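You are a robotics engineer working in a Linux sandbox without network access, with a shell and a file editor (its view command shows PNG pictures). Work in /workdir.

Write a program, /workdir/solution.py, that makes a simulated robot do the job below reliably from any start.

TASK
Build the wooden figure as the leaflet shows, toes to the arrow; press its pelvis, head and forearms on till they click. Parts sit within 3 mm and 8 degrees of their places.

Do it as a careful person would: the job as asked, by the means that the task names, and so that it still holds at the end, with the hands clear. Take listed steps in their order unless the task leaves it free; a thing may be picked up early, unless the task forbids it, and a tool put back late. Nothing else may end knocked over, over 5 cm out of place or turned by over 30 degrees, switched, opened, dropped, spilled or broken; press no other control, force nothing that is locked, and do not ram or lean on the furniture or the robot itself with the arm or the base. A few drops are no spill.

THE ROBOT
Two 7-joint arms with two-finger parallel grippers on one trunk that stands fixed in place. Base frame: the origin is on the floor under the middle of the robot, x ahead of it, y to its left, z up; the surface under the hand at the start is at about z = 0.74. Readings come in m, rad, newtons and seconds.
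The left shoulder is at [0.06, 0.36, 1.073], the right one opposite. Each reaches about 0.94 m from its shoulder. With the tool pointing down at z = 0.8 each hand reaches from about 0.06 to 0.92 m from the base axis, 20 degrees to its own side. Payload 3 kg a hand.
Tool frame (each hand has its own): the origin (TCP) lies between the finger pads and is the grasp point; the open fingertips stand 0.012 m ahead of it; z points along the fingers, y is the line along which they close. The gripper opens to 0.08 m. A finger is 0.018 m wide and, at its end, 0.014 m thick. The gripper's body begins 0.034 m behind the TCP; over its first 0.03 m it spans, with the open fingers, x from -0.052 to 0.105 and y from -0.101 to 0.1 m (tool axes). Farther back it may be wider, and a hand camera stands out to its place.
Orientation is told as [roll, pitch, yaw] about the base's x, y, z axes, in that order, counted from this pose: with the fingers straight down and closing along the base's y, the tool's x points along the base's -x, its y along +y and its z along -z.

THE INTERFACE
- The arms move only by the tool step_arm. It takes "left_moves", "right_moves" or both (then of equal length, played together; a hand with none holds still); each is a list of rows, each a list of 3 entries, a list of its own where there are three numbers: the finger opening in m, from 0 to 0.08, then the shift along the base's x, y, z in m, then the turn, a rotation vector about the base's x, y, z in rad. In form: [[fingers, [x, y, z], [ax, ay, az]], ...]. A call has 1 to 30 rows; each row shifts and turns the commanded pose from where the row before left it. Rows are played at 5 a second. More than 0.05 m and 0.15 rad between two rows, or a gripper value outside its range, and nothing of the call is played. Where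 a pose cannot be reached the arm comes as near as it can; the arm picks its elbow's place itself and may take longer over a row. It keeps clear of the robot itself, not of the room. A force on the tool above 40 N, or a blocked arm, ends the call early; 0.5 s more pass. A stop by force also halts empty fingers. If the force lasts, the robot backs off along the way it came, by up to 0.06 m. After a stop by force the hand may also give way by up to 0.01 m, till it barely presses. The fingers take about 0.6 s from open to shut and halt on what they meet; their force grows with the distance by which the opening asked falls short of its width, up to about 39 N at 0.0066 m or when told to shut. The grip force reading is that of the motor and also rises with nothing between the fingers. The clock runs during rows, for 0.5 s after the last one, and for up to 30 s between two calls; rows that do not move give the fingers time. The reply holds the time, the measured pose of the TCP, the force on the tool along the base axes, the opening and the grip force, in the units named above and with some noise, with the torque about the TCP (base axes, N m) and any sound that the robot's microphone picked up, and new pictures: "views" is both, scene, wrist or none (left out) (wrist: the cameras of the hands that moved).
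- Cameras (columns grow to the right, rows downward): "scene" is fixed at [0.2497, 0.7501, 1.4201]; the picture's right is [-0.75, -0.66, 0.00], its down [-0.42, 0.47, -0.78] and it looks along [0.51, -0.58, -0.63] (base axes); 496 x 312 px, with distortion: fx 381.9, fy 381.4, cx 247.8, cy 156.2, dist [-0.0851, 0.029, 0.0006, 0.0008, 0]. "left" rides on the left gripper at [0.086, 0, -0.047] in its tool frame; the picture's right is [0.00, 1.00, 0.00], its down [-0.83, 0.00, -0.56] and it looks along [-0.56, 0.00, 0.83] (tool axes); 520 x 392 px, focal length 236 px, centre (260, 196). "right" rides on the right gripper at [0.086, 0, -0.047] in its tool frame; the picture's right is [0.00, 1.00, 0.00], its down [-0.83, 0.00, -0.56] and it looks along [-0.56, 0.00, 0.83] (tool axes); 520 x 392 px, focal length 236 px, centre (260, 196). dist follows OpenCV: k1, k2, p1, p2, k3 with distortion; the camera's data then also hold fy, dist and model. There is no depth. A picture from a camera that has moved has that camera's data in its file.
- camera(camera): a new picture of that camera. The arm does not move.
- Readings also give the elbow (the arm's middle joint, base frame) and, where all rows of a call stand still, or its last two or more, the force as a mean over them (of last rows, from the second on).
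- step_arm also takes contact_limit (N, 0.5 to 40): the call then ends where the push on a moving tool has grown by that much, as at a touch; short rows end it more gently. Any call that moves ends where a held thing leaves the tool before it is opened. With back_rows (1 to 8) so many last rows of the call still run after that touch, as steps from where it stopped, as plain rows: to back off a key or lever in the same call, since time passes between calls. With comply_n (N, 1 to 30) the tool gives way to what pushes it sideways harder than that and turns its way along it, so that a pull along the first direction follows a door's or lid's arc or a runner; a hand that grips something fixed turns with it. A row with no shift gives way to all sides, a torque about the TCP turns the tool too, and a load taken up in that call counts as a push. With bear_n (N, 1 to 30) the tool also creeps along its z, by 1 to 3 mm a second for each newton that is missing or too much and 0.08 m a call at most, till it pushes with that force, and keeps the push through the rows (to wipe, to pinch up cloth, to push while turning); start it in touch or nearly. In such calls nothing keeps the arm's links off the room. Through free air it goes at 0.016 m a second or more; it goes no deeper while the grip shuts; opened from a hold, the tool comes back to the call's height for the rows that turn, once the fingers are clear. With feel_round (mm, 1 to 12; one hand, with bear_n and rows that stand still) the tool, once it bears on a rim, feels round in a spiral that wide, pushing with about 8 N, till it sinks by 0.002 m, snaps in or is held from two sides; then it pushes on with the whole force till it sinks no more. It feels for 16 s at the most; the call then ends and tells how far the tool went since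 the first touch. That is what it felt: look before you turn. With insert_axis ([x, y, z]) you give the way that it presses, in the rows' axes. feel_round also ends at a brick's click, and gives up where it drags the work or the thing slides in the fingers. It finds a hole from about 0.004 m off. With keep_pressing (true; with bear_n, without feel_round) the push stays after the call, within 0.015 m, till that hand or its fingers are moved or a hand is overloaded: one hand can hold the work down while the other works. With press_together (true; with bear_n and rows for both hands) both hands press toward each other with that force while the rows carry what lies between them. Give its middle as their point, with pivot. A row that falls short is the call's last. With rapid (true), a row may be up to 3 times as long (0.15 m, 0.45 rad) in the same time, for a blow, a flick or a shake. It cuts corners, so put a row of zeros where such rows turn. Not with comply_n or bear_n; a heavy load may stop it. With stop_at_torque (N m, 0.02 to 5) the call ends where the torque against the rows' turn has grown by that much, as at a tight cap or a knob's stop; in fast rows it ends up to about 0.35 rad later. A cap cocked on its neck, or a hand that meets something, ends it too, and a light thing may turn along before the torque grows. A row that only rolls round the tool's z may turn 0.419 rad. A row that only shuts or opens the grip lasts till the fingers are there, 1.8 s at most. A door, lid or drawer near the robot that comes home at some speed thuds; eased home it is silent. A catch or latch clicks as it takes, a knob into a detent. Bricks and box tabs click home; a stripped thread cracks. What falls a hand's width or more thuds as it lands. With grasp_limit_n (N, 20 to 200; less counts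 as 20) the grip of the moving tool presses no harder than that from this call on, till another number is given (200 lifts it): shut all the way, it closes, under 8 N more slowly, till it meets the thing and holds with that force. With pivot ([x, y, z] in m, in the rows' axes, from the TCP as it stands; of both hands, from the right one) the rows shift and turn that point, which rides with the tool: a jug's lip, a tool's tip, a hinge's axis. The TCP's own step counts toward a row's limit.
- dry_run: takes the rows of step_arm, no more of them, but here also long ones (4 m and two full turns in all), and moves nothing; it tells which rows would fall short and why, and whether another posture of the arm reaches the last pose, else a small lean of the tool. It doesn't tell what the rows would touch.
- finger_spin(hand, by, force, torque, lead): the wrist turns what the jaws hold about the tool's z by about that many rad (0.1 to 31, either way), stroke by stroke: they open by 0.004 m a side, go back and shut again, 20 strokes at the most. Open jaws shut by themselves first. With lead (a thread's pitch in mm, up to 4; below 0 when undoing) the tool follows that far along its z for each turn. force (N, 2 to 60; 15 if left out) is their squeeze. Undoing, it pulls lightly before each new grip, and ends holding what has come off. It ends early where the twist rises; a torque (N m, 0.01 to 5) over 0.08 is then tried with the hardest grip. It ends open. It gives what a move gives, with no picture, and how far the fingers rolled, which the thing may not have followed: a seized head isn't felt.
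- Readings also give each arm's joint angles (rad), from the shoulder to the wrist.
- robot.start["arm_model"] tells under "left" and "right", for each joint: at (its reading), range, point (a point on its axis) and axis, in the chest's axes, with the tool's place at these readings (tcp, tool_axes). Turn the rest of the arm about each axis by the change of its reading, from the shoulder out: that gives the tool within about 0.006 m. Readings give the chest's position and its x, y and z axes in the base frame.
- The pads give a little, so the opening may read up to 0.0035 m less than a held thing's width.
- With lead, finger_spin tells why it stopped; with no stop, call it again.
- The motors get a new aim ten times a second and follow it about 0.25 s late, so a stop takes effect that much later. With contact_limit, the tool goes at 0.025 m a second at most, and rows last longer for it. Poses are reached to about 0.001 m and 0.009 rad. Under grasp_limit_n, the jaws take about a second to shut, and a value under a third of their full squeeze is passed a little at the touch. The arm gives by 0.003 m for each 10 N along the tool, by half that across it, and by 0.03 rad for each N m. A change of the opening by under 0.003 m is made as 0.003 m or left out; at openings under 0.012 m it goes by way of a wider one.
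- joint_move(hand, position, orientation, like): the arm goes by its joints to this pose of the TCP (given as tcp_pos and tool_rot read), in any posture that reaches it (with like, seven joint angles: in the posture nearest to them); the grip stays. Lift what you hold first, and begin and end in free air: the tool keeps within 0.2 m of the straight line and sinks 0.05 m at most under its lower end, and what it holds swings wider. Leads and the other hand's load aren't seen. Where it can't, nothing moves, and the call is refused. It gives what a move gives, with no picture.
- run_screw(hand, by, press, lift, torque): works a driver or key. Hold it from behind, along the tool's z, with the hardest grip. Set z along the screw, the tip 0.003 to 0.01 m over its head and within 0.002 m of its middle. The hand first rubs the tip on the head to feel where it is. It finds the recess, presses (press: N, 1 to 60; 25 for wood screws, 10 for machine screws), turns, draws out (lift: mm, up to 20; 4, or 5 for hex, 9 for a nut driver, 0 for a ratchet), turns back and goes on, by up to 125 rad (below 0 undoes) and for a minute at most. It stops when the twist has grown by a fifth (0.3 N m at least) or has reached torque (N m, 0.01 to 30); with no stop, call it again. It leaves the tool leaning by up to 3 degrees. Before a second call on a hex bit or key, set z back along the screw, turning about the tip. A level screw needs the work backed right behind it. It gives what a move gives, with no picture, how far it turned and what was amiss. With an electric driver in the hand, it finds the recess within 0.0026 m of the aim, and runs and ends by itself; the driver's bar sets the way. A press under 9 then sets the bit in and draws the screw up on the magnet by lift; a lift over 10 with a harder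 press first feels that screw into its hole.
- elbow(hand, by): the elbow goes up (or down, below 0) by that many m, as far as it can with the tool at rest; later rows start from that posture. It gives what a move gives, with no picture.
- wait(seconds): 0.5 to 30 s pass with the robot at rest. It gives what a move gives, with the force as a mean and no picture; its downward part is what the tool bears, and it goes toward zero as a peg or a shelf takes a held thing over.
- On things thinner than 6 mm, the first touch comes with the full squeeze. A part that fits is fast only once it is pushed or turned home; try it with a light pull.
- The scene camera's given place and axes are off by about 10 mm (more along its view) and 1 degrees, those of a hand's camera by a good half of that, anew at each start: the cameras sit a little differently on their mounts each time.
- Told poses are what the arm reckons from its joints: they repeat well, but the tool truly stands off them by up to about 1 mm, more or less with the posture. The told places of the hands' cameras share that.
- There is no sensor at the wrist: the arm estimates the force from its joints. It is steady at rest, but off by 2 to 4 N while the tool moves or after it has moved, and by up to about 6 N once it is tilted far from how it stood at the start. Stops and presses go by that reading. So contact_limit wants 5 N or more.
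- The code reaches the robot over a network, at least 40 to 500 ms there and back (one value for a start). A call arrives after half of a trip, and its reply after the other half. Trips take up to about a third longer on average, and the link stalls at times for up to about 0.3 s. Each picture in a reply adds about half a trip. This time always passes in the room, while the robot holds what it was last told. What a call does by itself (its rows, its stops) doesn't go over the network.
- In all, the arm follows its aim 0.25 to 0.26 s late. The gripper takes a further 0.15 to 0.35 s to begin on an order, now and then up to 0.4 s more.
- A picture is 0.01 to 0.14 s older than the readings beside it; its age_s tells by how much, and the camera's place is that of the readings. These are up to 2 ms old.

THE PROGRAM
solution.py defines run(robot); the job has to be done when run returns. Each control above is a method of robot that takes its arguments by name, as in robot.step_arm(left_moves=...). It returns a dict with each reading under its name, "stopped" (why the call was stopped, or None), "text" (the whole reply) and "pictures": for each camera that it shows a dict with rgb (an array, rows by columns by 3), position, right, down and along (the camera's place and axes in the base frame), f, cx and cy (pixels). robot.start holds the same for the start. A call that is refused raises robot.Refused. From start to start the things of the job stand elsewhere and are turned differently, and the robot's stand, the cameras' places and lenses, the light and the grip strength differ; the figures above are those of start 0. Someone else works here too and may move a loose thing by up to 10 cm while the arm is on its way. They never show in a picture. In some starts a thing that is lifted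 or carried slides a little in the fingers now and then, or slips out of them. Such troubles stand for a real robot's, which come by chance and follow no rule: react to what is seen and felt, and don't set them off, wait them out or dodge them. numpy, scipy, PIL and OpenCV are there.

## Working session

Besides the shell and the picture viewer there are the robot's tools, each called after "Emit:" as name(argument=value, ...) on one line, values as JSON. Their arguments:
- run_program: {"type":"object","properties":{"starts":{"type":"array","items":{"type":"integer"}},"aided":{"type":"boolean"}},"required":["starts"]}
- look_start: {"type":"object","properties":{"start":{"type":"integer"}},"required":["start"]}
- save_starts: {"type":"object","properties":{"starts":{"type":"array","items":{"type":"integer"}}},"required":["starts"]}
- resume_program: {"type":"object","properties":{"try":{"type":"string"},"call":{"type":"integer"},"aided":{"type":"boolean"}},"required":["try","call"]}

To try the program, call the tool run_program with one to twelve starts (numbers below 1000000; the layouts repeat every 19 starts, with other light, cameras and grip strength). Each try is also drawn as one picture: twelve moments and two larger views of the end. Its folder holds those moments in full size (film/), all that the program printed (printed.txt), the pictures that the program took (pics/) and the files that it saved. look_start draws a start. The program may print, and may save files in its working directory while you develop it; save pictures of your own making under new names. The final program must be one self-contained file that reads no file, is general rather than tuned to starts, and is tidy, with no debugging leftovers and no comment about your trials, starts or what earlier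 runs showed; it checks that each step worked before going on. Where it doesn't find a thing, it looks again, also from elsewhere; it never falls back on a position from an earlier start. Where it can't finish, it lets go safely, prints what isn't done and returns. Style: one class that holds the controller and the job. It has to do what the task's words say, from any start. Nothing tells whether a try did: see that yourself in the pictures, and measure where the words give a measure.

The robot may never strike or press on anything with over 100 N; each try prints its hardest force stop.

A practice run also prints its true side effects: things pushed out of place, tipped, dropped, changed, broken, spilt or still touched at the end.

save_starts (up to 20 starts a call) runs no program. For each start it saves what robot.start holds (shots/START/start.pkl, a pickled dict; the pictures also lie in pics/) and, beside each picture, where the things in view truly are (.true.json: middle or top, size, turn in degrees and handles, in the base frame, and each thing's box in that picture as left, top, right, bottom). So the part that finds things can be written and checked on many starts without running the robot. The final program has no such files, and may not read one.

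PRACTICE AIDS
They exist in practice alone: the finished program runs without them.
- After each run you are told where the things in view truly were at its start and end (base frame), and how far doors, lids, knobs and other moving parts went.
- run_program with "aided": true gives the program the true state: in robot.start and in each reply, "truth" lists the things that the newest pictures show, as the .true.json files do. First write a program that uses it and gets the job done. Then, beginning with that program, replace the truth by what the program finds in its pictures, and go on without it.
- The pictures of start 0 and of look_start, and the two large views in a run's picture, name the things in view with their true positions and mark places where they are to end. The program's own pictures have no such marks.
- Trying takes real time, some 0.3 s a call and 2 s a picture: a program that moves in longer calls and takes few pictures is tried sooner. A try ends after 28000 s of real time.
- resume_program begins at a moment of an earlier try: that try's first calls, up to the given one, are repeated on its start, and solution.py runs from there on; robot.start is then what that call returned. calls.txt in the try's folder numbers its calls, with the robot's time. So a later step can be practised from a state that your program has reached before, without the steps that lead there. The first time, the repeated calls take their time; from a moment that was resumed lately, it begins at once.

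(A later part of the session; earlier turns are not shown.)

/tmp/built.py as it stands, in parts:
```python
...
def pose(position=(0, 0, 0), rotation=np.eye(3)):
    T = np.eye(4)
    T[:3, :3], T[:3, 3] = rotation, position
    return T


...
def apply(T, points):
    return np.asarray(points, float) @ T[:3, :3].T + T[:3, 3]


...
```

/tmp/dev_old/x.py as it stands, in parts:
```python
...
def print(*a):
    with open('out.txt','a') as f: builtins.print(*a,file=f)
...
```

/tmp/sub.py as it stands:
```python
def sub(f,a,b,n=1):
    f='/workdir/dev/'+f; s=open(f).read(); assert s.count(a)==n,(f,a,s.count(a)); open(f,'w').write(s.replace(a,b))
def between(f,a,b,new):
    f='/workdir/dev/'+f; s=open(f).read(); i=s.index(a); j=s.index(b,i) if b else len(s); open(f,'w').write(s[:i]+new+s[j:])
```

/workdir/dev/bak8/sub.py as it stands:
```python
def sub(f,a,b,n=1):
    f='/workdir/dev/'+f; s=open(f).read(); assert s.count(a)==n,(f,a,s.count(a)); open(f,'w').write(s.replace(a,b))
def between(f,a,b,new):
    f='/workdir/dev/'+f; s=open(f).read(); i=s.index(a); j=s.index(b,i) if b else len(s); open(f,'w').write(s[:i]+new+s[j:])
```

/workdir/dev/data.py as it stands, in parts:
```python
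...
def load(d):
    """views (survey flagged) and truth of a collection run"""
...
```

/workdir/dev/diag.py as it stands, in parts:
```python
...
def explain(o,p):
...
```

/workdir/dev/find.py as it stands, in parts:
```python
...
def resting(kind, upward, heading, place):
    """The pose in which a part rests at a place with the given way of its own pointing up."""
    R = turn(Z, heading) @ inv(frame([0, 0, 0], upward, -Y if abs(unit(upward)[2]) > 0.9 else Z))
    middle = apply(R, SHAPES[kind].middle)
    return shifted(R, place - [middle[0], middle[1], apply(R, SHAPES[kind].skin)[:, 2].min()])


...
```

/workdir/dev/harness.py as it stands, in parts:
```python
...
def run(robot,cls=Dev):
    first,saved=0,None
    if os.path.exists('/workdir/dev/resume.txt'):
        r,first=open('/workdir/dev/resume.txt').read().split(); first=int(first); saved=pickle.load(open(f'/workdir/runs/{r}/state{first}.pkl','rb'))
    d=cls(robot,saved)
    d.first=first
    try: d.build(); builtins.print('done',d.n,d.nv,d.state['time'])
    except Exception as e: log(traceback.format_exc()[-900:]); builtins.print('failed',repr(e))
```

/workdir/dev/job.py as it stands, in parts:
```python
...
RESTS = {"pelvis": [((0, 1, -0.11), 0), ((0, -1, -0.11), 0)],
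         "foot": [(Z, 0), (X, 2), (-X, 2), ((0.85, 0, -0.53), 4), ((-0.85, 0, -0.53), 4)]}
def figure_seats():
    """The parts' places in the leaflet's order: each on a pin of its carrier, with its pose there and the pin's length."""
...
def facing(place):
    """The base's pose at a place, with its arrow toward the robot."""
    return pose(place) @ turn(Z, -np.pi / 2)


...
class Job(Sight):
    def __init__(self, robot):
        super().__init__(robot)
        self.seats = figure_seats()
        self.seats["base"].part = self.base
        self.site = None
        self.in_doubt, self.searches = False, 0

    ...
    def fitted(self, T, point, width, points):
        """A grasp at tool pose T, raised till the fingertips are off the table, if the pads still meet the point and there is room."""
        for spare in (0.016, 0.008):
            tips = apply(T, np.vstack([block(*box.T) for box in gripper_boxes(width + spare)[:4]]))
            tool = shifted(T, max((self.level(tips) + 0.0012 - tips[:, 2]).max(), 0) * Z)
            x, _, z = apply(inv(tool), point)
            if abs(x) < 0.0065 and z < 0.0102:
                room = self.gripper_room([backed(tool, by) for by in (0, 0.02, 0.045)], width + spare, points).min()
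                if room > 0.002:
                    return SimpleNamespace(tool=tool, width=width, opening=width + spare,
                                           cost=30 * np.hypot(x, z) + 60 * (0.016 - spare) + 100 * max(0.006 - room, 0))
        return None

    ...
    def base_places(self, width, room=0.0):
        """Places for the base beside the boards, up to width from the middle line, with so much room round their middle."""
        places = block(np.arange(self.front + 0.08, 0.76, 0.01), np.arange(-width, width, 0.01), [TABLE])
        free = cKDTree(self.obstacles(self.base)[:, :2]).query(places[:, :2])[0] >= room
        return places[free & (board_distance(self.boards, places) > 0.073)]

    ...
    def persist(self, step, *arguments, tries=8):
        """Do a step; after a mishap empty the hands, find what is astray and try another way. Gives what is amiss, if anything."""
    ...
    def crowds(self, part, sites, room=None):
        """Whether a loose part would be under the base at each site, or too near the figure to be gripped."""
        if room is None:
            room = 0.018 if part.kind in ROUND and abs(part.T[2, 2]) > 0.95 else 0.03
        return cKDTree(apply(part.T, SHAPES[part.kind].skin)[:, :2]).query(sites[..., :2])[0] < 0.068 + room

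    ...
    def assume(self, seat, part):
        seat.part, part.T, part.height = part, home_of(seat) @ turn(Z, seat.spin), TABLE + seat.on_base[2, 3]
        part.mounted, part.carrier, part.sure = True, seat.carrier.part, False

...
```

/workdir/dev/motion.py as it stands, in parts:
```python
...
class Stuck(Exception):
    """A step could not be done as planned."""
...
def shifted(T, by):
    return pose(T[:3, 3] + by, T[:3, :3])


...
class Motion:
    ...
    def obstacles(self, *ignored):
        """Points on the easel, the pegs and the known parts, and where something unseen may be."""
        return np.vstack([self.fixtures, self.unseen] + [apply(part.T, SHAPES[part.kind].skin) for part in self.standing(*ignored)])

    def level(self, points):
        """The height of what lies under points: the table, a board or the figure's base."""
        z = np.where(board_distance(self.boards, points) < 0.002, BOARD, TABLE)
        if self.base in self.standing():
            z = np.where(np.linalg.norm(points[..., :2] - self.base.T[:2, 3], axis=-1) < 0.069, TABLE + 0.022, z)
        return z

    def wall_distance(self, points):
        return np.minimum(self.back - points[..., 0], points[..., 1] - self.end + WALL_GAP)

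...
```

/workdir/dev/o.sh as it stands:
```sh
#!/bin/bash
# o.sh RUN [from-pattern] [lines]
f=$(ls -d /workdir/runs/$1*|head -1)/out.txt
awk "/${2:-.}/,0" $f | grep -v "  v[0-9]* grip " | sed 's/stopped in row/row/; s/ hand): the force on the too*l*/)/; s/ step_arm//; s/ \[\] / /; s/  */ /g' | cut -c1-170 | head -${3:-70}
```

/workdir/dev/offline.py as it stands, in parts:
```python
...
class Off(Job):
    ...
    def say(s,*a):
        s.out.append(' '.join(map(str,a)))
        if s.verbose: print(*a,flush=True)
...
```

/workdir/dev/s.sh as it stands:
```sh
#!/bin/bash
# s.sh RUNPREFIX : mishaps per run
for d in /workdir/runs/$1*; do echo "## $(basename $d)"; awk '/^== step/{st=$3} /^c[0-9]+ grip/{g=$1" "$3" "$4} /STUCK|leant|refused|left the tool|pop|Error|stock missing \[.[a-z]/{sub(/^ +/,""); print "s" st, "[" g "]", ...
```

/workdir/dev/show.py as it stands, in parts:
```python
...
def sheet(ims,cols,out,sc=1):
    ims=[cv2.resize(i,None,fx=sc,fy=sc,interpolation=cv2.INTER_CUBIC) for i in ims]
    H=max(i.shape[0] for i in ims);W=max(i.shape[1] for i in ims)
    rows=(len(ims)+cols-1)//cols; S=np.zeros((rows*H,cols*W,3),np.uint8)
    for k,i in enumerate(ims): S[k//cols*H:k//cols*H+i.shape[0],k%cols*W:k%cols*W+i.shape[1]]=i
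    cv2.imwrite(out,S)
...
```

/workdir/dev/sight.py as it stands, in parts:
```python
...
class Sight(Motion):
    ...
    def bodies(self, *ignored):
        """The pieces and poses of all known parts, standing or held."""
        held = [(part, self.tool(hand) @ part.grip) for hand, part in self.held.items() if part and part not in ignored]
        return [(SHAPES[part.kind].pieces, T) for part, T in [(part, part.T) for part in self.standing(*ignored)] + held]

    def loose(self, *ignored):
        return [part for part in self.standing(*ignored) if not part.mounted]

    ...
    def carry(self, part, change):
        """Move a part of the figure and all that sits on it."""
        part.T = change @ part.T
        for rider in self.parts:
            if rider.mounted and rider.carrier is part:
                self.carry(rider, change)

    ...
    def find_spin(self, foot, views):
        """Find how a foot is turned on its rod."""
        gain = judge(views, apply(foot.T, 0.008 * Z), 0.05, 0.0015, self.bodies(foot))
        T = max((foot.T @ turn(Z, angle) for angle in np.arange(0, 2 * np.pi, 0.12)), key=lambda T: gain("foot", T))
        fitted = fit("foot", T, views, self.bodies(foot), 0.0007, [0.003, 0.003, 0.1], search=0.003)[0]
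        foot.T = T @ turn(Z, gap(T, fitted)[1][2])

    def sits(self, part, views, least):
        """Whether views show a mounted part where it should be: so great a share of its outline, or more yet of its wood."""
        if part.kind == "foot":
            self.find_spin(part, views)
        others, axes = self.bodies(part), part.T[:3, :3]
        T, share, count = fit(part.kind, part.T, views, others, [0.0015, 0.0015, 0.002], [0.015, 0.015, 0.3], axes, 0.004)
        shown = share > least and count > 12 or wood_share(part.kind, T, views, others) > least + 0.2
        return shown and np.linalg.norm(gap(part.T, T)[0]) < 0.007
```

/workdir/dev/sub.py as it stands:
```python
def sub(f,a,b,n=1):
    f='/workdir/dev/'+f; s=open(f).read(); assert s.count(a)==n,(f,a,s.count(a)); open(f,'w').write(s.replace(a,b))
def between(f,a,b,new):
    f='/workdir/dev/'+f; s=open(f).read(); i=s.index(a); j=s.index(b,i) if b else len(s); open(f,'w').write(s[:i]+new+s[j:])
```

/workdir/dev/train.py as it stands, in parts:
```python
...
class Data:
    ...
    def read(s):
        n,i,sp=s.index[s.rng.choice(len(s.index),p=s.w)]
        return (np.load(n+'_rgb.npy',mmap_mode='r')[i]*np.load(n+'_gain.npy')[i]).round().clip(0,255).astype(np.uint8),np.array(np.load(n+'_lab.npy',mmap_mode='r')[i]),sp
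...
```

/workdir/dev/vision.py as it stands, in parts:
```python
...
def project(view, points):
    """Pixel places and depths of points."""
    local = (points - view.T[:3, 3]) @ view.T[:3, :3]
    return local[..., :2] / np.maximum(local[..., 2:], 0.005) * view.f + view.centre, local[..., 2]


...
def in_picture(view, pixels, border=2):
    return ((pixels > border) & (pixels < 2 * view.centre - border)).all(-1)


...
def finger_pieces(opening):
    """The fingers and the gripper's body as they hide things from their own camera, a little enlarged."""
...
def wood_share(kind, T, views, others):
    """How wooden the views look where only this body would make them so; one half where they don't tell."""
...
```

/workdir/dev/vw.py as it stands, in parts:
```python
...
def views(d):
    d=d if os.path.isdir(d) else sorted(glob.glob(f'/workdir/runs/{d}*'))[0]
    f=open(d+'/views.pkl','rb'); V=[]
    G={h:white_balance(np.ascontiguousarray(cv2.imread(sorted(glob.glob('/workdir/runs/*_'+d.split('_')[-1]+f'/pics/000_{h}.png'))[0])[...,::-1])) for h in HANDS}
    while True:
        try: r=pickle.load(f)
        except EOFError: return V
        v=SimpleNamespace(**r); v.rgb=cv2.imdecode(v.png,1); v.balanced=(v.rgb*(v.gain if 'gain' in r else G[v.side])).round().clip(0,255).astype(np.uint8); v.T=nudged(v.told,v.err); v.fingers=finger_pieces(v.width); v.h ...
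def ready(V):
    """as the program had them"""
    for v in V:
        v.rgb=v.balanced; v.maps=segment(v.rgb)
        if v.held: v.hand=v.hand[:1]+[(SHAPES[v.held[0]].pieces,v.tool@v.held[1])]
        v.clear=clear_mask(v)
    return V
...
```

View /workdir/v/a.png

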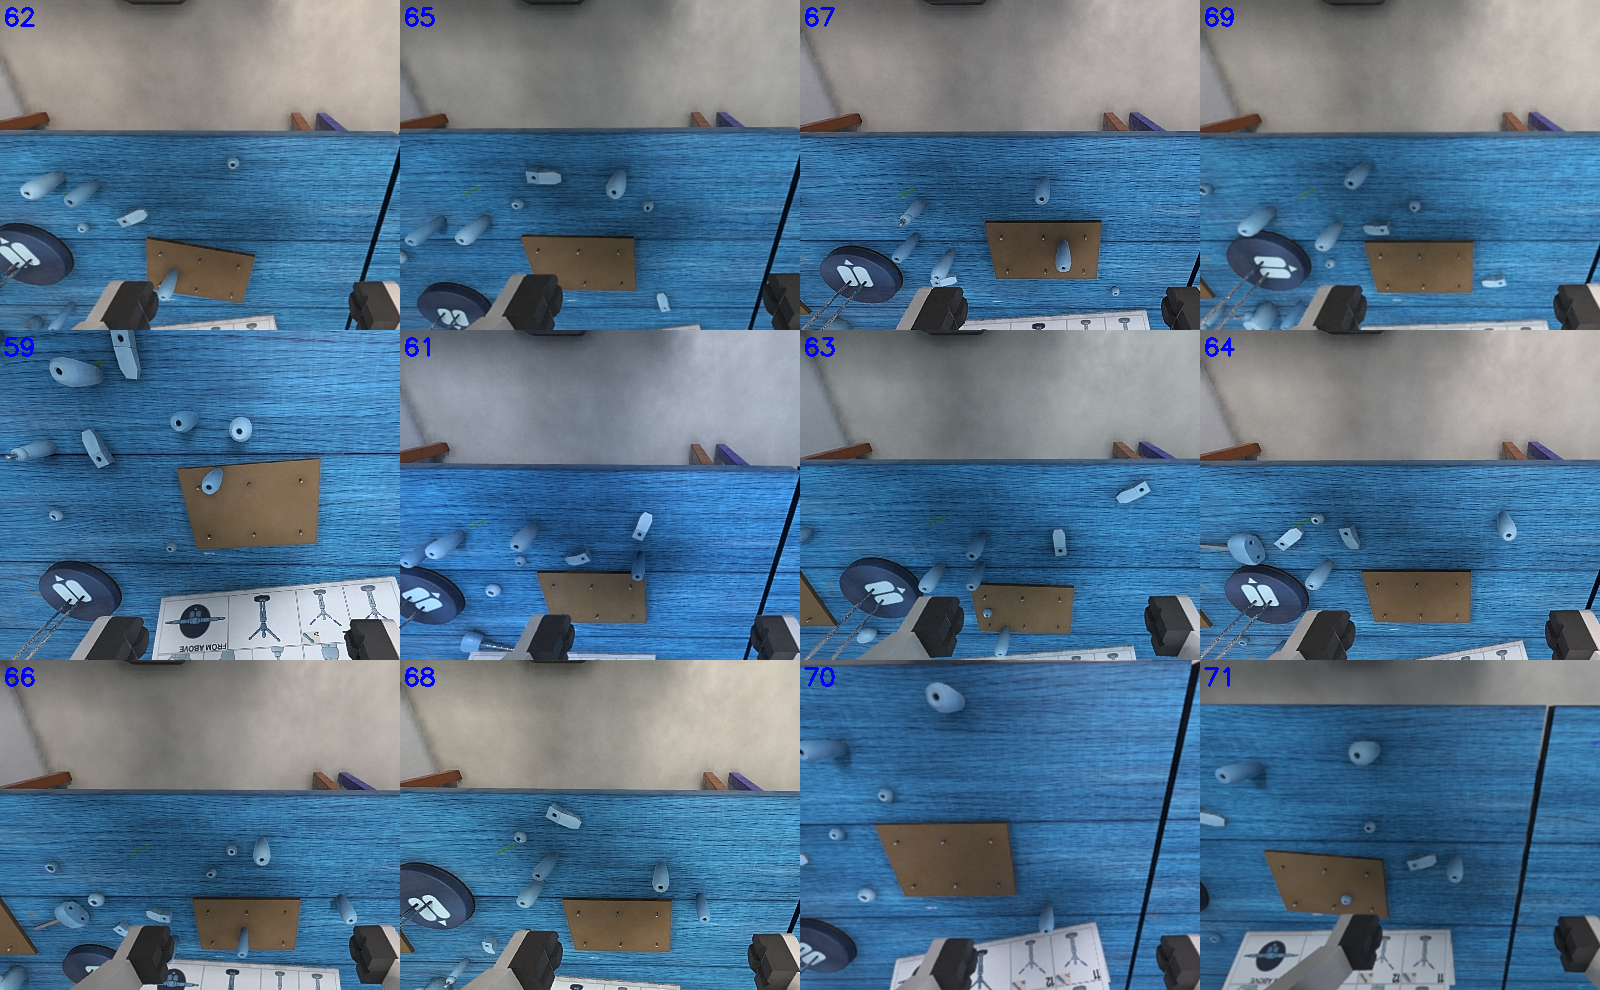

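```bash
cd /workdir/dev; export OPENBLAS_NUM_THREADS=1; cat > ps.py <<'E'
"""presence statistics: let-go views, true part vs the next (still empty) seat"""
from vw import *
from job import *
import re
seats=list(figure_seats().values())
for r in sys.argv[1:]:
    V=views(r); txt=open(glob.glob(f'/workdir/runs/{r}')[0]+'/out.txt').read(); pos=neg=''
    for i,kind in re.findall(r'v(\d+) sits ([a-z ]+) (?:True|False)',txt):
        v=V[int(i)]
        if not V[int(i)-1].held or kind=='foot': continue
        ready([v]); v.hand=[(finger_pieces(v.width),v.tool)]
        c=[(np.linalg.norm(apply(T,SHAPES[k].middle)-apply(v.tool,[0,0,0.06])),j) for j,(k,T) in enumerate(v.bodies) if k==kind and v.mounted[j]]; j=min(c)[1]; T0=v.bodies[j][1]
        def test(kind,T0,others):
            T,share,count=fit(kind,T0,[v],others,[0.0015,0.0015,0.002],[0.015,0.015,0.3],T0[:3,:3],0.004); return f"{kind[:2]} {share:.2f}/{count} {wood_share(kind,T,[v],others):.2f}".replace('0.','.')+'; '
        B=[(SHAPES[k].pieces,T) for k,T in v.bodies]; pos+=test(kind,T0,B[:j]+B[j+1:])
        s=[s for s in seats if s.kind==kind][0]; n=[t for t in seats if t.kind!=kind and seats.index(t)>seats.index(s)]
        if n and kind not in('thigh','head'): neg+=test(n[0].kind,T0@inv(s.on_base)@n[0].on_base,B)
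    print(r,'POS',pos,'\nNEG',neg,flush=True)
E
timeout 560 python3 ps.py 025_start66 025_start68 025_start70 024_start64
```

```text
025_start66 POS sh .50/18 .89; sh .82/33 .91; kn .86/21 .80; kn .96/25 .76; th .88/26 .85; th .85/41 .93; pe .97/155 .98; wa .91/23 .75; ch .87/111 .95; ne 1.00/25 .89; he .79/66 .95; up .97/62 .89; up .96/26 .51; fo 1.00/55 .89; fo 1.00/89 .92;  
NEG kn .15/20 .43; kn .67/24 .69; th .02/54 .06; th .03/63 .04; wa .00/40 .08; ch .01/132 .06; ne .28/29 .69; he .04/54 .07; fo .03/113 .01; fo .89/44 .34; 
025_start68 POS sh .92/24 .90; sh 1.00/31 .87; kn .74/19 .79; kn .96/23 .70; th .97/59 .96; th .96/54 .95; pe .95/147 .97; wa 1.00/32 .86; ch .87/86 .94; ne .88/25 .82; he .82/72 .97; up .92/65 .92; up 1.00/47 .94; fo .90/40 .88; fo 1.00/39 .94;  
NEG kn .17/18 .51; kn .72/29 .52; th .04/56 .05; th .04/55 .05; wa .00/47 .09; ch .04/164 .03; ne .23/26 .49; he .04/48 .08; fo .03/100 .02; fo .03/116 .03; 
025_start70 POS sh .91/33 .91; sh .77/26 .68; kn .84/19 .80; kn .05/19 .34; kn .85/27 .76; th .94/64 .95; th .86/50 .88; pe .97/155 .98; wa .90/29 .87; ch .96/114 .94; ne .82/28 .72; he .98/44 .97; up .79/19 .43; up .94/36 .90; fo 1.00/72 .79; fo .98/51 .94;  
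NEG kn .88/26 .65; kn .31/16 .29; th .04/55 .10; th .19/58 .07; th .05/55 .07; wa .00/39 .13; ch .01/141 .06; ne .18/22 .72; he .00/49 .08; fo 1.00/26 .33; fo .01/102 .03; 
024_start64 POS sh .93/28 .91; sh .88/16 .82; kn .88/26 .79; kn .92/25 .77; th 1.00/53 .96; th .94/50 .91; pe .99/157 .98; wa .96/27 .87; ch .98/120 .96;  
NEG kn .04/25 .25; kn .11/18 .46; th .05/65 .04; th .05/57 .05; wa .00/46 .10; ch .05/105 .06; ne .95/21 .70; 
```

```bash
cd /workdir/dev; export OPENBLAS_NUM_THREADS=1; python3 - <<'E'
from sub import *
between('sight.py','    def sits(self',None,'''    def sits(self, part, views, least):
        """Whether views show a mounted part where it should be: so great a share of its wood and outline, or more yet of its wood."""
        if part.kind == "foot":
            self.find_spin(part, views)
        others, axes = self.bodies(part), part.T[:3, :3]
        T, share, count = fit(part.kind, part.T, views, others, [0.0015, 0.0015, 0.002], [0.015, 0.015, 0.3], axes, 0.004)
        near = np.linalg.norm(gap(part.T, T)[0]) < min(0.007, 0.24 * np.ptp(SHAPES[part.kind].skin[:, 2]))
        return near and wood_share(part.kind, T, views, others) > least + 0.25 * (share < least or count < 12)
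''')
sub('ps.py','''return f"{kind[:2]} {share:.2f}/{count} {wood_share(kind,T,[v],others):.2f}".replace('0.','.')+'; \'''','''w=wood_share(kind,T,[v],others); d=np.linalg.norm(gap(T0,T)[0]); ok=d<min(0.007,0.24*np.ptp(SHAPES[kind].skin[:,2])) and w>.55+.25*(share<.55 or count<12); return '' if ok==(len(others)<len(v.bodies)) else f"{kind[:2]} {share:.2f}/{count} {w:.2f} d{1000*d:.1f}".replace('0.','.')+'; \'''')
E
timeout 560 python3 ps.py 025_start66 025_start68 025_start70 024_start64 024_start59 024_start61; tail -1 /tmp/train.log
```

```text
025_start66 POS up .96/26 .51 d2.5;  
NEG 
025_start68 POS  
NEG 
025_start70 POS kn .05/19 .34 d.6; up .79/19 .43 d1.1;  
NEG 
024_start64 POS  
NEG 
024_start59 POS  
NEG kn .86/28 .57 d3.1; 
024_start61 POS  
NEG 
6000 0.1738 482
```

Emit:
run_program(starts=[72,73,74,75], aided=true)

```text
start 72: the program ran to its end; ended at 1268 s after 501 calls; force stops 0; side effects: none; picture: runs/026_start72/film.png
truly, at the start (base frame, m): figure base middle [0.665, -0.076, 0.832], turned 170.0 degrees; figure foot middle [0.553, 0.278, 0.747], turned 169.0 degrees; figure shin middle [0.742, 0.402, 0.769], turned 76.0 degrees; knee ball middle [0.774, 0.056, 0.747], turned 105.0 degrees; figure thigh middle [0.715, 0.046, 0.769], turned -114.0 degrees; figure foot middle [0.607, 0.059, 0.747], turned -111.0 degrees; figure shin middle [0.662, -0.203, 0.769], turned 122.0 degrees; knee ball middle [0.575, 0.119, 0.747], turned 35.0 degrees; figure thigh middle [0.645, 0.333, 0.769], turned -5.0 degrees; waist ball middle [0.848, -0.355, 0.756], turned -107.0 degrees; figure chest middle [0.828, -0.136, 0.77], turned -24.0 degrees; figure neck middle [0.595, -0.286, 0.746], turned 152.0 degrees;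 upper arm middle [0.609, -0.418, 0.77], turned 136.0 degrees; upper arm middle [0.842, -0.059, 0.77], turned -177.0 degrees; figure pelvis middle [0.816, -0.547, 0.754], turned -14.0 degrees; figure head middle [0.874, -0.485, 0.754], turned -74.0 degrees
truly, at the end (base frame, m): figure base middle [0.602, 0.0, 0.832], turned -89.0 degrees; figure foot middle [0.589, 0.014, 0.769], turned -88.0 degrees; figure shin middle [0.601, 0.014, 0.806], turned 69.0 degrees; knee ball middle [0.602, -0.014, 0.842], turned 16.0 degrees; figure thigh middle [0.602, -0.014, 0.878], turned 172.0 degrees; figure foot middle [0.59, -0.014, 0.769], turned -89.0 degrees; figure shin middle [0.602, -0.014, 0.806], turned 167.0 degrees; knee ball middle [0.602, 0.014, 0.842], turned 51.0 degrees; figure thigh middle [0.602, 0.013, 0.878], turned -36.0 degrees; waist ball middle [0.602, 0.0, 0.948], turned -40.0 degrees; figure chest middle [0.602, 0.0, 0.986], turned -85.0 degrees; figure neck middle [0.602, 0.0, 1.014], turned -139.0 degrees; upper arm middle [0.597, 0.059, 1.022], turned 30.0 degrees; upper arm middle [0.607, -0.059, 1.022], turned -9.0 degrees; figure pelvis middle [0.602, 0.0, 0.971], turned 91.0 degrees; figure head middle [0.602, 0.0, 1.041], turned -168.0 degrees
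The figure is built.
done 496 206 1267.8

start 73: the program ran to its end; ended at 1159 s after 467 calls; force stops 0; side effects: none; picture: runs/026_start73/film.png
truly, at the start (base frame, m): figure base middle [0.671, -0.058, 0.832], turned -56.0 degrees; figure foot middle [0.8, 0.097, 0.747], turned 100.0 degrees; figure shin middle [0.591, 0.163, 0.769], turned 76.0 degrees; knee ball middle [0.635, 0.232, 0.747], turned -145.0 degrees; figure thigh middle [0.648, 0.117, 0.769], turned 44.0 degrees; figure foot middle [0.718, 0.374, 0.747], turned 143.0 degrees; figure shin middle [0.845, 0.261, 0.777], turned 28.0 degrees; knee ball middle [0.784, 0.424, 0.747], turned -74.0 degrees; figure thigh middle [0.764, 0.258, 0.777], turned 51.0 degrees; waist ball middle [0.809, -0.086, 0.748], turned 21.0 degrees; figure chest middle [0.899, -0.294, 0.778], turned -49.0 degrees; figure neck middle [0.757, -0.349, 0.754], turned 133.0 degrees; upper arm middle [0.65, -0.215, 0.77], turned -142.0 degrees; upper arm middle [0.862, -0.089, 0.77], turned 92.0 degrees; figure pelvis middle [0.791, -0.4, 0.763], turned -142.0 degrees; figure head middle [0.589, -0.227, 0.753], turned 133.0 degrees
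truly, at the end (base frame, m): figure base middle [0.622, 0.0, 0.832], turned -89.0 degrees; figure foot middle [0.61, -0.013, 0.769], turned -91.0 degrees; figure shin middle [0.622, -0.014, 0.806], turned 38.0 degrees; knee ball middle [0.622, -0.014, 0.842], turned -139.0 degrees; figure thigh middle [0.622, -0.014, 0.878], turned 12.0 degrees; figure foot middle [0.609, 0.014, 0.769], turned -91.0 degrees; figure shin middle [0.622, 0.014, 0.806], turned -22.0 degrees; knee ball middle [0.622, 0.014, 0.842], turned -89.0 degrees; figure thigh middle [0.622, 0.014, 0.878], turned 33.0 degrees; waist ball middle [0.622, 0.0, 0.948], turned -8.0 degrees; figure chest middle [0.622, 0.0, 0.986], turned 93.0 degrees; figure neck middle [0.622, 0.0, 1.014], turned 154.0 degrees; upper arm middle [0.625, -0.059, 1.022], turned 144.0 degrees; upper arm middle [0.618, 0.059, 1.022], turned 121.0 degrees; figure pelvis middle [0.622, 0.0, 0.971], turned 91.0 degrees; figure head middle [0.622, 0.0, 1.041], turned -83.0 degrees
The figure is built.
done 462 186 1158.8

start 74: the program ran to its end; ended at 903 s after 374 calls; force stops 0; side effects: none; picture: runs/026_start74/film.png
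truly, at the start (base frame, m): figure base middle [0.563, -0.082, 0.832], turned -117.0 degrees; figure foot middle [0.785, -0.003, 0.747], turned 180.0 degrees; figure shin middle [0.492, 0.08, 0.769], turned 90.0 degrees; knee ball middle [0.758, 0.285, 0.747], turned -110.0 degrees; figure thigh middle [0.72, 0.331, 0.769], turned -169.0 degrees; figure foot middle [0.772, 0.096, 0.747], turned -174.0 degrees; figure shin middle [0.539, 0.328, 0.769], turned 119.0 degrees; knee ball middle [0.477, 0.151, 0.747], turned -142.0 degrees; figure thigh middle [0.537, 0.164, 0.777], turned 176.0 degrees; waist ball middle [0.721, -0.095, 0.748], turned -151.0 degrees; figure chest middle [0.682, -0.492, 0.77], turned -170.0 degrees; figure neck middle [0.755, -0.326, 0.754], turned -106.0 degrees; upper arm middle [0.698, -0.021, 0.77], turned 21.0 degrees; upper arm middle [0.94, -0.361, 0.77], turned 34.0 degrees; figure pelvis middle [0.531, -0.252, 0.753], turned 66.0 degrees; figure head middle [0.836, -0.159, 0.753], turned 147.0 degrees
truly, at the end (base frame, m): figure base middle [0.604, 0.0, 0.832], turned -90.0 degrees; figure foot middle [0.592, 0.013, 0.769], turned -90.0 degrees; figure shin middle [0.492, 0.08, 0.769], turned 90.0 degrees; knee ball middle [0.758, 0.285, 0.747], turned -110.0 degrees; figure thigh middle [0.72, 0.331, 0.769], turned -169.0 degrees; figure foot middle [0.85, 0.054, 0.747], turned 180.0 degrees; figure shin middle [0.539, 0.328, 0.769], turned 119.0 degrees; knee ball middle [0.477, 0.151, 0.747], turned -142.0 degrees; figure thigh middle [0.537, 0.164, 0.777], turned 176.0 degrees; waist ball middle [0.721, -0.095, 0.748], turned -151.0 degrees; figure chest middle [0.682, -0.492, 0.77], turned -170.0 degrees; figure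 neck middle [0.755, -0.326, 0.754], turned -106.0 degrees; upper arm middle [0.698, -0.021, 0.77], turned 21.0 degrees; upper arm middle [0.94, -0.361, 0.77], turned 34.0 degrees; figure pelvis middle [0.531, -0.252, 0.753], turned 66.0 degrees; figure head middle [0.836, -0.159, 0.753], turned 147.0 degrees
Not done: turn the left foot to the arrow (not begun).
Not done: put the right foot on (no foot can be taken).
Not done: turn the right foot to the arrow (not begun).
Not done: put the left shin on (n
done 374 166 902.5

start 75: the program ran to its end; ended at 1411 s after 546 calls; force stops 0; side effects: none; picture: runs/026_start75/film.png
truly, at the start (base frame, m): figure base middle [0.574, 0.086, 0.832], turned -3.0 degrees; figure foot middle [0.513, 0.396, 0.747], turned -128.0 degrees; figure shin middle [0.553, 0.508, 0.769], turned 17.0 degrees; knee ball middle [0.841, 0.045, 0.747], turned -169.0 degrees; figure thigh middle [0.718, 0.378, 0.777], turned -133.0 degrees; figure foot middle [0.57, 0.253, 0.747], turned -102.0 degrees; figure shin middle [0.822, 0.13, 0.769], turned -47.0 degrees; knee ball middle [0.598, 0.414, 0.747], turned -16.0 degrees; figure thigh middle [0.488, 0.333, 0.769], turned -132.0 degrees; waist ball middle [0.569, -0.025, 0.748], turned -156.0 degrees; figure chest middle [0.747, -0.255, 0.778], turned 45.0 degrees; figure neck middle [0.593, -0.121, 0.746], turned 122.0 degrees; upper arm middle [0.61, -0.076, 0.77], turned 79.0 degrees; upper arm middle [0.654, -0.154, 0.778], turned 83.0 degrees; figure pelvis middle [0.724, 0.096, 0.75], turned -37.0 degrees; figure head middle [0.709, -0.062, 0.753], turned 118.0 degrees
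truly, at the end (base frame, m): figure base middle [0.594, 0.0, 0.832], turned -91.0 degrees; figure foot middle [0.582, -0.014, 0.769], turned -89.0 degrees; figure shin middle [0.594, 0.014, 0.806], turned -21.0 degrees; knee ball middle [0.594, -0.014, 0.842], turned -82.0 degrees; figure thigh middle [0.595, 0.014, 0.878], turned -139.0 degrees; figure foot middle [0.582, 0.013, 0.769], turned -88.0 degrees; figure shin middle [0.594, -0.014, 0.806], turned -44.0 degrees; knee ball middle [0.594, 0.014, 0.842], turned -27.0 degrees; figure thigh middle [0.594, -0.014, 0.878], turned -8.0 degrees; waist ball middle [0.595, 0.0, 0.948], turned -112.0 degrees; figure chest middle [0.595, 0.0, 0.986], turned 93.0 degrees; figure neck middle [0.594, 0.0, 1.014], turned 154.0 degrees; upper arm middle [0.597, -0.059, 1.022], turned 1.0 degrees; upper arm middle [0.592, 0.059, 1.022], turned 179.0 degrees; figure pelvis middle [0.594, 0.0, 0.971], turned 89.0 degrees; figure head middle [0.595, 0.0, 1.041], turned -86.0 degrees
The figure is built.
done 546 221 1411.2
```

```bash
cd /workdir/dev; tail -1 /tmp/train.log; ./s.sh 026 150 12; ./o.sh 026_start74 "step 1 " 45 | cut -c1-140
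```

```text
16000 0.1572 1399
## 026_start72
1 s12 [c229 thigh left]  it found no way there; nothing moved from [0.81, 0.51, 0.07, 2.34, -2.17, 1.11, -0.27] like [1.16, 0.89, -0.04, 1.38, -0.81, 1.
3 s14 [c259 pelvis right]  it found no way there; nothing moved from [0.07, -0.12, -0.03, 2.04, -0.31, 1.09, 0.17] like [1.85, 0.43, -0.95, 2.26, -2.03,
1 s19 [c344 head right]  it found no way there; nothing moved from [-0.19, 1.15, 0.04, 0.99, 0.13, 0.78, -0.58] like [0.07, 0.62, 0.12, 1.33, 1.07, 1.67
## 026_start73
1 s23 [c403 forearm right] the forearm lies otherwise than it seemed @ grip
5 s25 [c425 forearm right]  it found no way there; nothing moved from [-0.24, 0.69, 0.15, 1.88, 2.19, 0.6, 0.45] like [0.22, 0.04, 0.06, 1.94, 0.22, 0.6
## 026_start74
1 s2 [c48 foot left] the fingers didn't close on the foot @ grip
1 s2 [c57 foot left] the foot is not where it was @ lose
8 s4 [c94 foot left] no foot can be taken @ fetch
## 026_start75
1 s11 [c245 thigh left] c253 joint_move lim=None stopped : the held thing left the tool; the commanded pose is now the [] l F[ 1.4 -2.6 0.9] p[551.6 275
1 s11 [c245 thigh left] the arm was stopped on its way @ route
1 s25 [c506 forearm left] c512 step_arm lim=None None ['the left wrist leant on something, up to 7 N'] l F[-0.5 -1. 1. ] p[ 597.8 -274. 839.4]
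== step 1 stand the base in reach c34 t69.7 real75
c34 grip base right at[562.8 -81.5 740.2] tilt0 w32+16 cost0.0
 v17 carrier base d[-0.2 0.1 -0.5] a[ 0. 0.2 -0.2] sh1.00/752 err[-0.2 0.5 -0.4] tilt0/0 yaw-117/-117
 put base at[603.7 -0.4 740.5] z1.00 sh0.99/370
== step 2 put the left foot on c48 t126.4 real122
c48 grip foot left at[772.2 83. 739.9] tilt0 w18+16 cost1.1
 v23 see foot d[-0.2 -0. 0.1] sh0.99/178 err[-0.9 -0.7 0.5] tilt0/0 yaw-174/-174
!! STUCK the fingers didn't close on the foot @ grip
 c57 lim=20 None l F[-0.6 1.1 -3.4] p[772.1 82.6 812.5]
c57 grip foot left at[772.4 83. 740. ] tilt49 w18+16 cost1.9
!! STUCK the foot is not where it was @ lose
v42 stock missing lying ['pelvis', 'head']
c94 grip foot left at[784.1 -15.2 740.8] tilt49 w18+16 cost2.0
 v43 see foot d[-0. -0.1 -1.3] sh0.99/161 err[-0.7 0.1 0. ] tilt0/0 yaw179/180
 v46 carrier base d[ 0.1 0.2 -1. ] a[-0. 0.2 0. ] sh0.98/381 err[-0.2 -0.3 -0.8] tilt0/0 yaw-90/-90
 v47 carrier base d[ 0.1 0.1 -0.3] a[-0. 0. 0.] sh0.95/37 err[-0.1 -0.2 -1. ] tilt0/0 yaw-90/-90
 v47 c108 over seat [ -0.6 -0.3 165.9] pin162 F[ 0.8 -1. 0. ]
 v48 c110 over seat [ -0.3 -0.1 154.3] pin162 F[ 0.5 -0.8 0.8]
 v48 c110 over seat [ -0.3 -0.1 154.3] pin162 F[ 0.5 -0.8 0.8]
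 v49 sits foot True d[ 0.9 -0.6 -0.3] sh0.59/49 w0.61 err[-0.7 0.3 -0.5] tilt0/0 yaw-159/-158
== step 3 turn the left foot to the arrow c113 t285.8 real208
 v51 carrier base d[-0.1 -0.2 -0.3] a[ 0. -0. 0.] sh0.98/751 err[-0.3 -0.4 -1.4] tilt0/0 yaw-90/-90
 v51 foot angle 69.2 sh0.92/76 err[-0.7 0.2 -0.9] tilt0/0 yaw-159/-158
 nudge 69.2 -> 1.1
 v53 carrier base d[0.8 0.6 1.9] a[-0. -0.1 0.3] sh0.95/788 err[0.4 0.3 0.6] tilt0/0 yaw-90/-90
 v53 foot angle -1.2 sh0.36/122 err[-0. 0.9 1.1] tilt0/0 yaw-89/-90
== step 4 put the right foot on c134 t339.2 real226
!! STUCK no foot can be taken @ fetch
v70 stock missing lying ['pelvis', 'head']
!! STUCK no foot can be taken @ fetch
v86 stock missing lying ['pelvis', 'head']
!! STUCK no foot can be taken @ fetch
v102 stock missing lying ['pelvis', 'head']
!! STUCK no foot can be taken @ fetch
v118 stock missing lying ['pelvis', 'head']
!! STUCK no foot can be taken @ fetch
v134 stock missing lying ['pelvis', 'head']
!! STUCK no foot can be taken @ fetch
v150 stock missing lying ['pelvis', 'head']
!! STUCK no foot can be taken @ fetch
v166 stock missing lying ['pelvis', 'head']
!! STUCK no foot can be taken @ fetch
```

```bash
cd /workdir/dev; export OPENBLAS_NUM_THREADS=1; cat > /tmp/f74.py <<'E'
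import sys; sys.path.insert(0,'/workdir/dev')
from vw import *
V=views('026_start74'); p=np.array([0.85,0.054,0.747]); ims=[]
W=sorted(range(54,70),key=lambda i:np.linalg.norm(V[i].T[:3,3]-p))
sc=pickle.load(open('/workdir/runs/026_start74/scene.pkl','rb')); F=sc['fixtures']
for i in W:
    v=V[i]; c=project(v,p)[0]
    if not in_picture(v,c,30): continue
    im=np.ascontiguousarray(v.rgb.copy())
    for q in project(v,F[F[:,2]<0.742])[0]: cv2.circle(im,tuple(q.astype(int)),1,(255,0,0),-1)
    x0,y0=np.clip(c-100,0,[320,192]).astype(int); ims.append(cv2.resize(im[y0:y0+200,x0:x0+200,::-1],None,fx=2,fy=2))
sheet(ims[:4],4,'/workdir/v/a.png'); print(cKDTree(F).query(p))
E
python3 /tmp/f74.py; cat diag.py
```

```text
(0.03347510467327097, 3793)
"""diag.py LAYOUT KIND [nth]: at the nth failed set_aside of that kind, tell where the candidates die"""
from offline import *
job.fit=lambda k,T,*a,**kw:(T,1,100)
def explain(o,p):
    print('base',o.base.T[:2,3],'front',o.front,p.kind,middle_of(p),p.T[:3,2],[(q.kind,(1000*(middle_of(q)-middle_of(p))[:2]).round()) for q in o.loose(p) if np.linalg.norm(middle_of(q)-middle_of(p))<0.1])
    pts=o.obstacles(p); tree=cKDTree(pts); G=o.grasps(p,pts); spots=o.free_spots(p); print('grasps',len(G),'w/o others',len(o.grasps(p,o.fixtures)),'spots',len(spots))
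    rows=[]
    for g in G:
        r=[]
        for h in HANDS:
            vp=o.viewpoints(h,g.tool,OPEN,o.obstacles())
            q,c=postures(o.arms[h],g.tool[None]); ok=np.isfinite(c[0]); st='ik'
            if ok.any():
                room=o.arm_room(h,q[0][ok],tree).max(); st=f'room{1000*room:.0f}'
                if room>0.005:
                    st='novp' if not vp else 'vpik' if not np.isfinite(postures(o.arms[h],vp[0][None])[1]).any() else 'vproom' if not np.isfinite(o.reach(h,[vp[:1]],tree)[1][0]) else 'chain' if not np.isfinite(o.reach(h,[vp+[g.tool]],tree)[1][0]) else 'lift' if not np.isfinite(o.reach(h,[vp+[g.tool,shifted(g.tool,LIFT*Z)]],tree)[1][0]) else 'OK' if o.placing(h,p.kind,g.grip,g.width,spots,pts,tree) else 'noplace'
            r.append(st)
        if r!=['ik','ik']: rows.append(f'w{g.width} z{g.tool[:3,2]} x{g.tool[:3,0]} {r}')
    print(*rows[:: max(1,len(rows)//7)],len(rows),sep='\n')
if __name__=='__main__':
    o=Off(pickle.load(open(f'/workdir/scenes/{sys.argv[1]}.pkl','rb')),False); o.persist=lambda step,*a:Job.persist(o,step,*a,tries=1)
    def sa(p):
        r=Off.set_aside(o,p)
        if not r and p.kind==sys.argv[2]: explain(o,p); sys.exit()
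        return r
    o.set_aside=sa; o.build()
```

View /workdir/v/a.png

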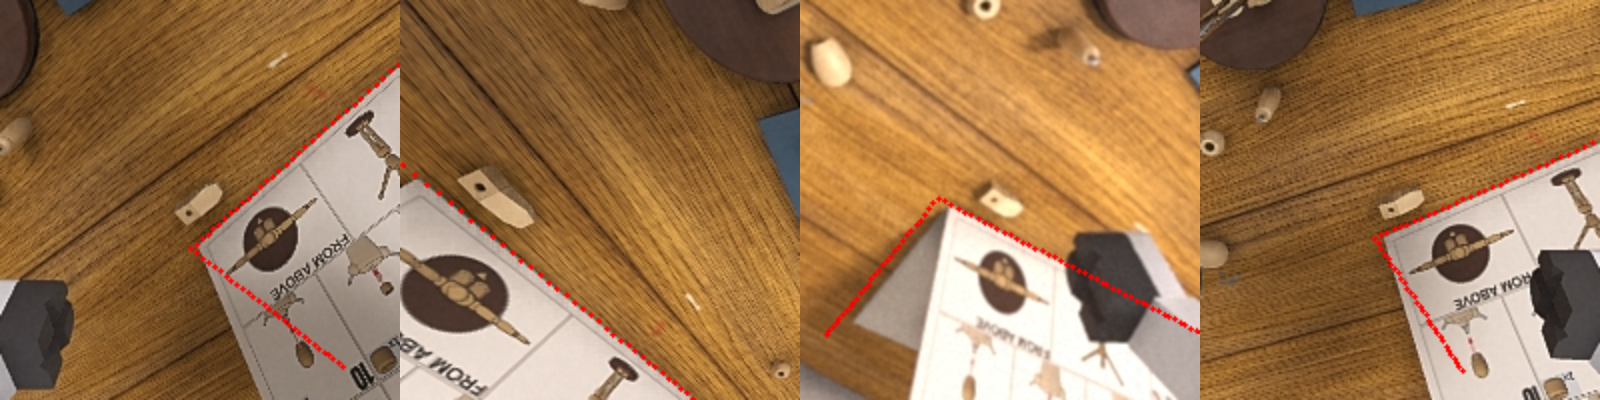

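```bash
cd /workdir/dev; export OPENBLAS_NUM_THREADS=1; cat > /tmp/d74.py <<'E'
import sys; sys.path.insert(0,'/workdir/dev')
from diag import *
from vw import views
sc=pickle.load(open('/workdir/runs/026_start74/scene.pkl','rb')); o=Off(sc,True); st=pickle.load(open('/workdir/runs/026_start74/state4.pkl','rb'))
for k in('parts','base','seats','site'): setattr(o,k,st[k])
p=[q for q in o.loose() if q.kind=='foot'][0]; explain(o,p)
T=o.base.T; m=[q for q in o.parts if q.mounted]; o.carry(o.base,pose([0,-1,0])); print('without figure'); explain(o,p)
E
python3 /tmp/d74.py | cut -c1-250
```

```text
base [0.6 0. ] front 0.44400000000000023 foot [0.85 0.05 0.75] [-0. -0.  1.] []
grasps 2 w/o others 2 spots 75
0
without figure
base [ 0.6 -1. ] front 0.44400000000000023 foot [0.85 0.05 0.75] [-0. -0.  1.] []
grasps 2 w/o others 2 spots 75
0
```

```bash
cd /workdir/dev; export OPENBLAS_NUM_THREADS=1; cat > /tmp/mv.py <<'E'
import sys; sys.path.insert(0,'/workdir/dev')
from vw import *
for d in sorted(glob.glob('/workdir/runs/02[3-6]_*')+glob.glob('/workdir/runs/01[89]_*')):
    f=open(d+'/views.pkl','rb'); last={}; out=[]; i=0; touched=set()
    while True:
        try: r=pickle.load(f)
        except EOFError: break
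        tr=r.get('truth') or []
        for name in {t['name'] for t in tr}:
            now=[np.array(t['centre']) for t in tr if t['name']==name]; known=last.setdefault(name,[])
            n=1 if name in('figure base','figure pelvis','waist ball','figure chest','figure neck','figure head') else 2
            for c in now:
                if any(np.linalg.norm(c-k)<0.004 for k in known): continue
                tools=[T[:3,3] for T,w,h in r['tools'].values() if h]
                if len(known)>=n and not out and not any(np.linalg.norm(c-t)<0.13 for t in tools):
                    k=min(known,key=lambda k:np.linalg.norm(c-k))
                    if 0.02<np.linalg.norm(c-k)<0.12 and abs(c[2]-k[2])<0.002 and (name,) not in touched: out.append(f"v{i} s{r['step']} {name} {k[:2].round(2)}->{c[:2].round(2)}")
                if any(np.linalg.norm(c-t)<0.13 for t in tools): touched.add((name,))
                known.append(c)
        i+=1
    print(d[-2:],out,end='; ')
E
python3 /tmp/mv.py; tail -1 /tmp/train.log
```

```text
52 []; 55 []; 56 []; 58 []; 60 []; 62 []; 65 []; 67 []; 69 []; 59 []; 61 []; 63 []; 64 []; 66 []; 68 []; 70 []; 71 []; 72 []; 73 []; 74 ['v24 s2 figure foot [ 0.78 -0.  ]->[0.85 0.05]']; 75 []; 17500 0.1462 1515
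```

```bash
cd /workdir/dev; export OPENBLAS_NUM_THREADS=1; python3 - <<'E'
from sub import *
sub('job.py','''            x, _, z = apply(inv(tool), point)
            if abs(x) < 0.0065 and z < 0.0102:
''','''            x = apply(inv(tool), point)[0]
            if abs(x) > 0.0065:
                tool = shifted(tool, (x - np.sign(x) * 0.0065) * tool[:3, 0] * [1, 1, 0] / (1.001 - tool[2, 0] ** 2))
            x, _, z = apply(inv(tool), point)
            if z < 0.0102:
''')
E
python3 /tmp/d74.py | cut -c1-250 | head -12
cat > rnd.py <<'E'
"""rnd.py SEED0 SEED1 [-v]: offline: the next part lies at a random place; can it be mounted?"""
from offline import *
job.fit=lambda k,T,*a,**kw:(T,1,100); job.print=lambda t:0
SITES={}
def case(seed,verbose=False):
    r=np.random.default_rng(seed); n=seed%19; o=Off(pickle.load(open(f'/workdir/scenes/{n}.pkl','rb')),verbose)
    places=o.base_places(0.15); o.site=places[(2*abs(places[:,0]-0.6)+3*abs(places[:,1])).argmin()]; o.base.T=facing(o.site)
    seats=list(o.seats.values())[1:]; k=r.integers(len(seats))
    for s in seats[:k]: o.assume(s,next(p for p in o.loose() if p.kind==s.kind)); s.part.sure=True
    for p in o.loose():
        if o.crowds(p,o.site) or p.kind==seats[k].kind: p.T=None
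    seat=seats[k]; part=next(p for p in o.parts if p.kind==seat.kind and not p.mounted); tree=cKDTree(o.obstacles())
    o.parts=[p for p in o.parts if p.T is not None or p is part]
    while True:
        near=r.random()<0.5; c=o.site+np.append(r.uniform(-.16,.16,2),0) if near else np.array([r.uniform(o.front,.95),r.uniform(o.end,.55),TABLE]); c[2]=o.level(c)
        ups=[u for u,_ in RESTS.get(part.kind,[(Z,0),(Y,0),(Y,0),(-Y,0)])][:4]; T=resting(part.kind,np.array(ups[r.integers(len(ups))],float),r.uniform(0,6.28),c); skin=apply(T,SHAPES[part.kind].skin)
        lv=o.level(skin)
        if tree.query(skin[skin[:,2]>c[2]+0.005])[0].min()>0.003 and np.ptp(lv)==0 and skin[:,0].min()>o.front and o.wall_distance(skin).min()>0.02 and min(np.linalg.norm(c-a['points'][1]) for a in o.arms.values())<0.93 and not ((o.fixtures[:,2]>0.76)&(np.linalg.norm(o.fixtures[:,:2]-c[:2],axis=1)<0.012)).any(): break
    part.T=T; return o,seat,part,c
if __name__=='__main__':
  for seed in (range(int(sys.argv[1]),int(sys.argv[2])) if sys.argv[1].isdigit() else eval(sys.argv[1])):
    o,seat,part,c=case(seed,'-v' in sys.argv); T=part.T; t=time.time(); Stuck.__init__=lambda self,*a:(Exception.__init__(self,*a),o.say('!!',*a))[0]
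    res=Job.persist(o,o.mount,seat,tries=int(os.environ.get('TRIES',1)))
    print(seed,'FAIL' if res else 'ok',seat.kind,'at',c[:2],'rel',(c-o.site)[:2],f'lev{1000*(c[2]-TABLE):.0f} up{T[2,2]:.1f} fix{1000*cKDTree(o.fixtures).query(c)[0]:.0f} wall{1000*o.wall_distance(c):.0f} {time.time()-t:.0f}s','; '.join(o.out)[:100],flush=True)
E
(timeout 570 python3 rnd.py 0 200 > /tmp/rnd0.log 2>&1); grep -c ok /tmp/rnd0.log; grep -v " ok " /tmp/rnd0.log | cut -c1-150; tail -1 /tmp/train.log
```

```text
base [0.6 0. ] front 0.44400000000000023 foot [0.85 0.05 0.75] [-0. -0.  1.] []
grasps 4 w/o others 4 spots 75
w0.045 z[ 0.62 -0.01 -0.79] x[ 0.79 -0.01  0.62] ['vproom', 'ik']
w0.045 z[ 0.75 -0.01 -0.66] x[ 0.66 -0.01  0.75] ['vproom', 'ik']
2
without figure
base [ 0.6 -1. ] front 0.44400000000000023 foot [0.85 0.05 0.75] [-0. -0.  1.] []
grasps 4 w/o others 4 spots 75
w0.045 z[ 0.62 -0.01 -0.79] x[ 0.79 -0.01  0.62] ['OK', 'ik']
w0.045 z[ 0.75 -0.01 -0.66] x[ 0.66 -0.01  0.75] ['OK', 'ik']
2
9
7 FAIL forearm at [ 0.85 -0.32] rel [ 0.24 -0.32] lev0 up0.0 fix49 wall273 0s NO forearm; !! no forearm can be taken
Traceback (most recent call last):
  File "/workdir/dev/rnd.py", line 22, in <module>
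    o,seat,part,c=case(seed,'-v' in sys.argv); T=part.T; t=time.time(); Stuck.__init__=lambda self,*a:(Exception.__init__(self,*a),o.say('!!',*a))[0]
                  ~~~~^^^^^^^^^^^^^^^^^^^^^^^
  File "/workdir/dev/rnd.py", line 9, in case
    for s in seats[:k]: o.assume(s,next(p for p in o.loose() if p.kind==s.kind)); s.part.sure=True
                                   ~~~~^^^^^^^^^^^^^^^^^^^^^^^^^^^^^^^^^^^^^^^^
StopIteration
18500 0.1338 1595
```

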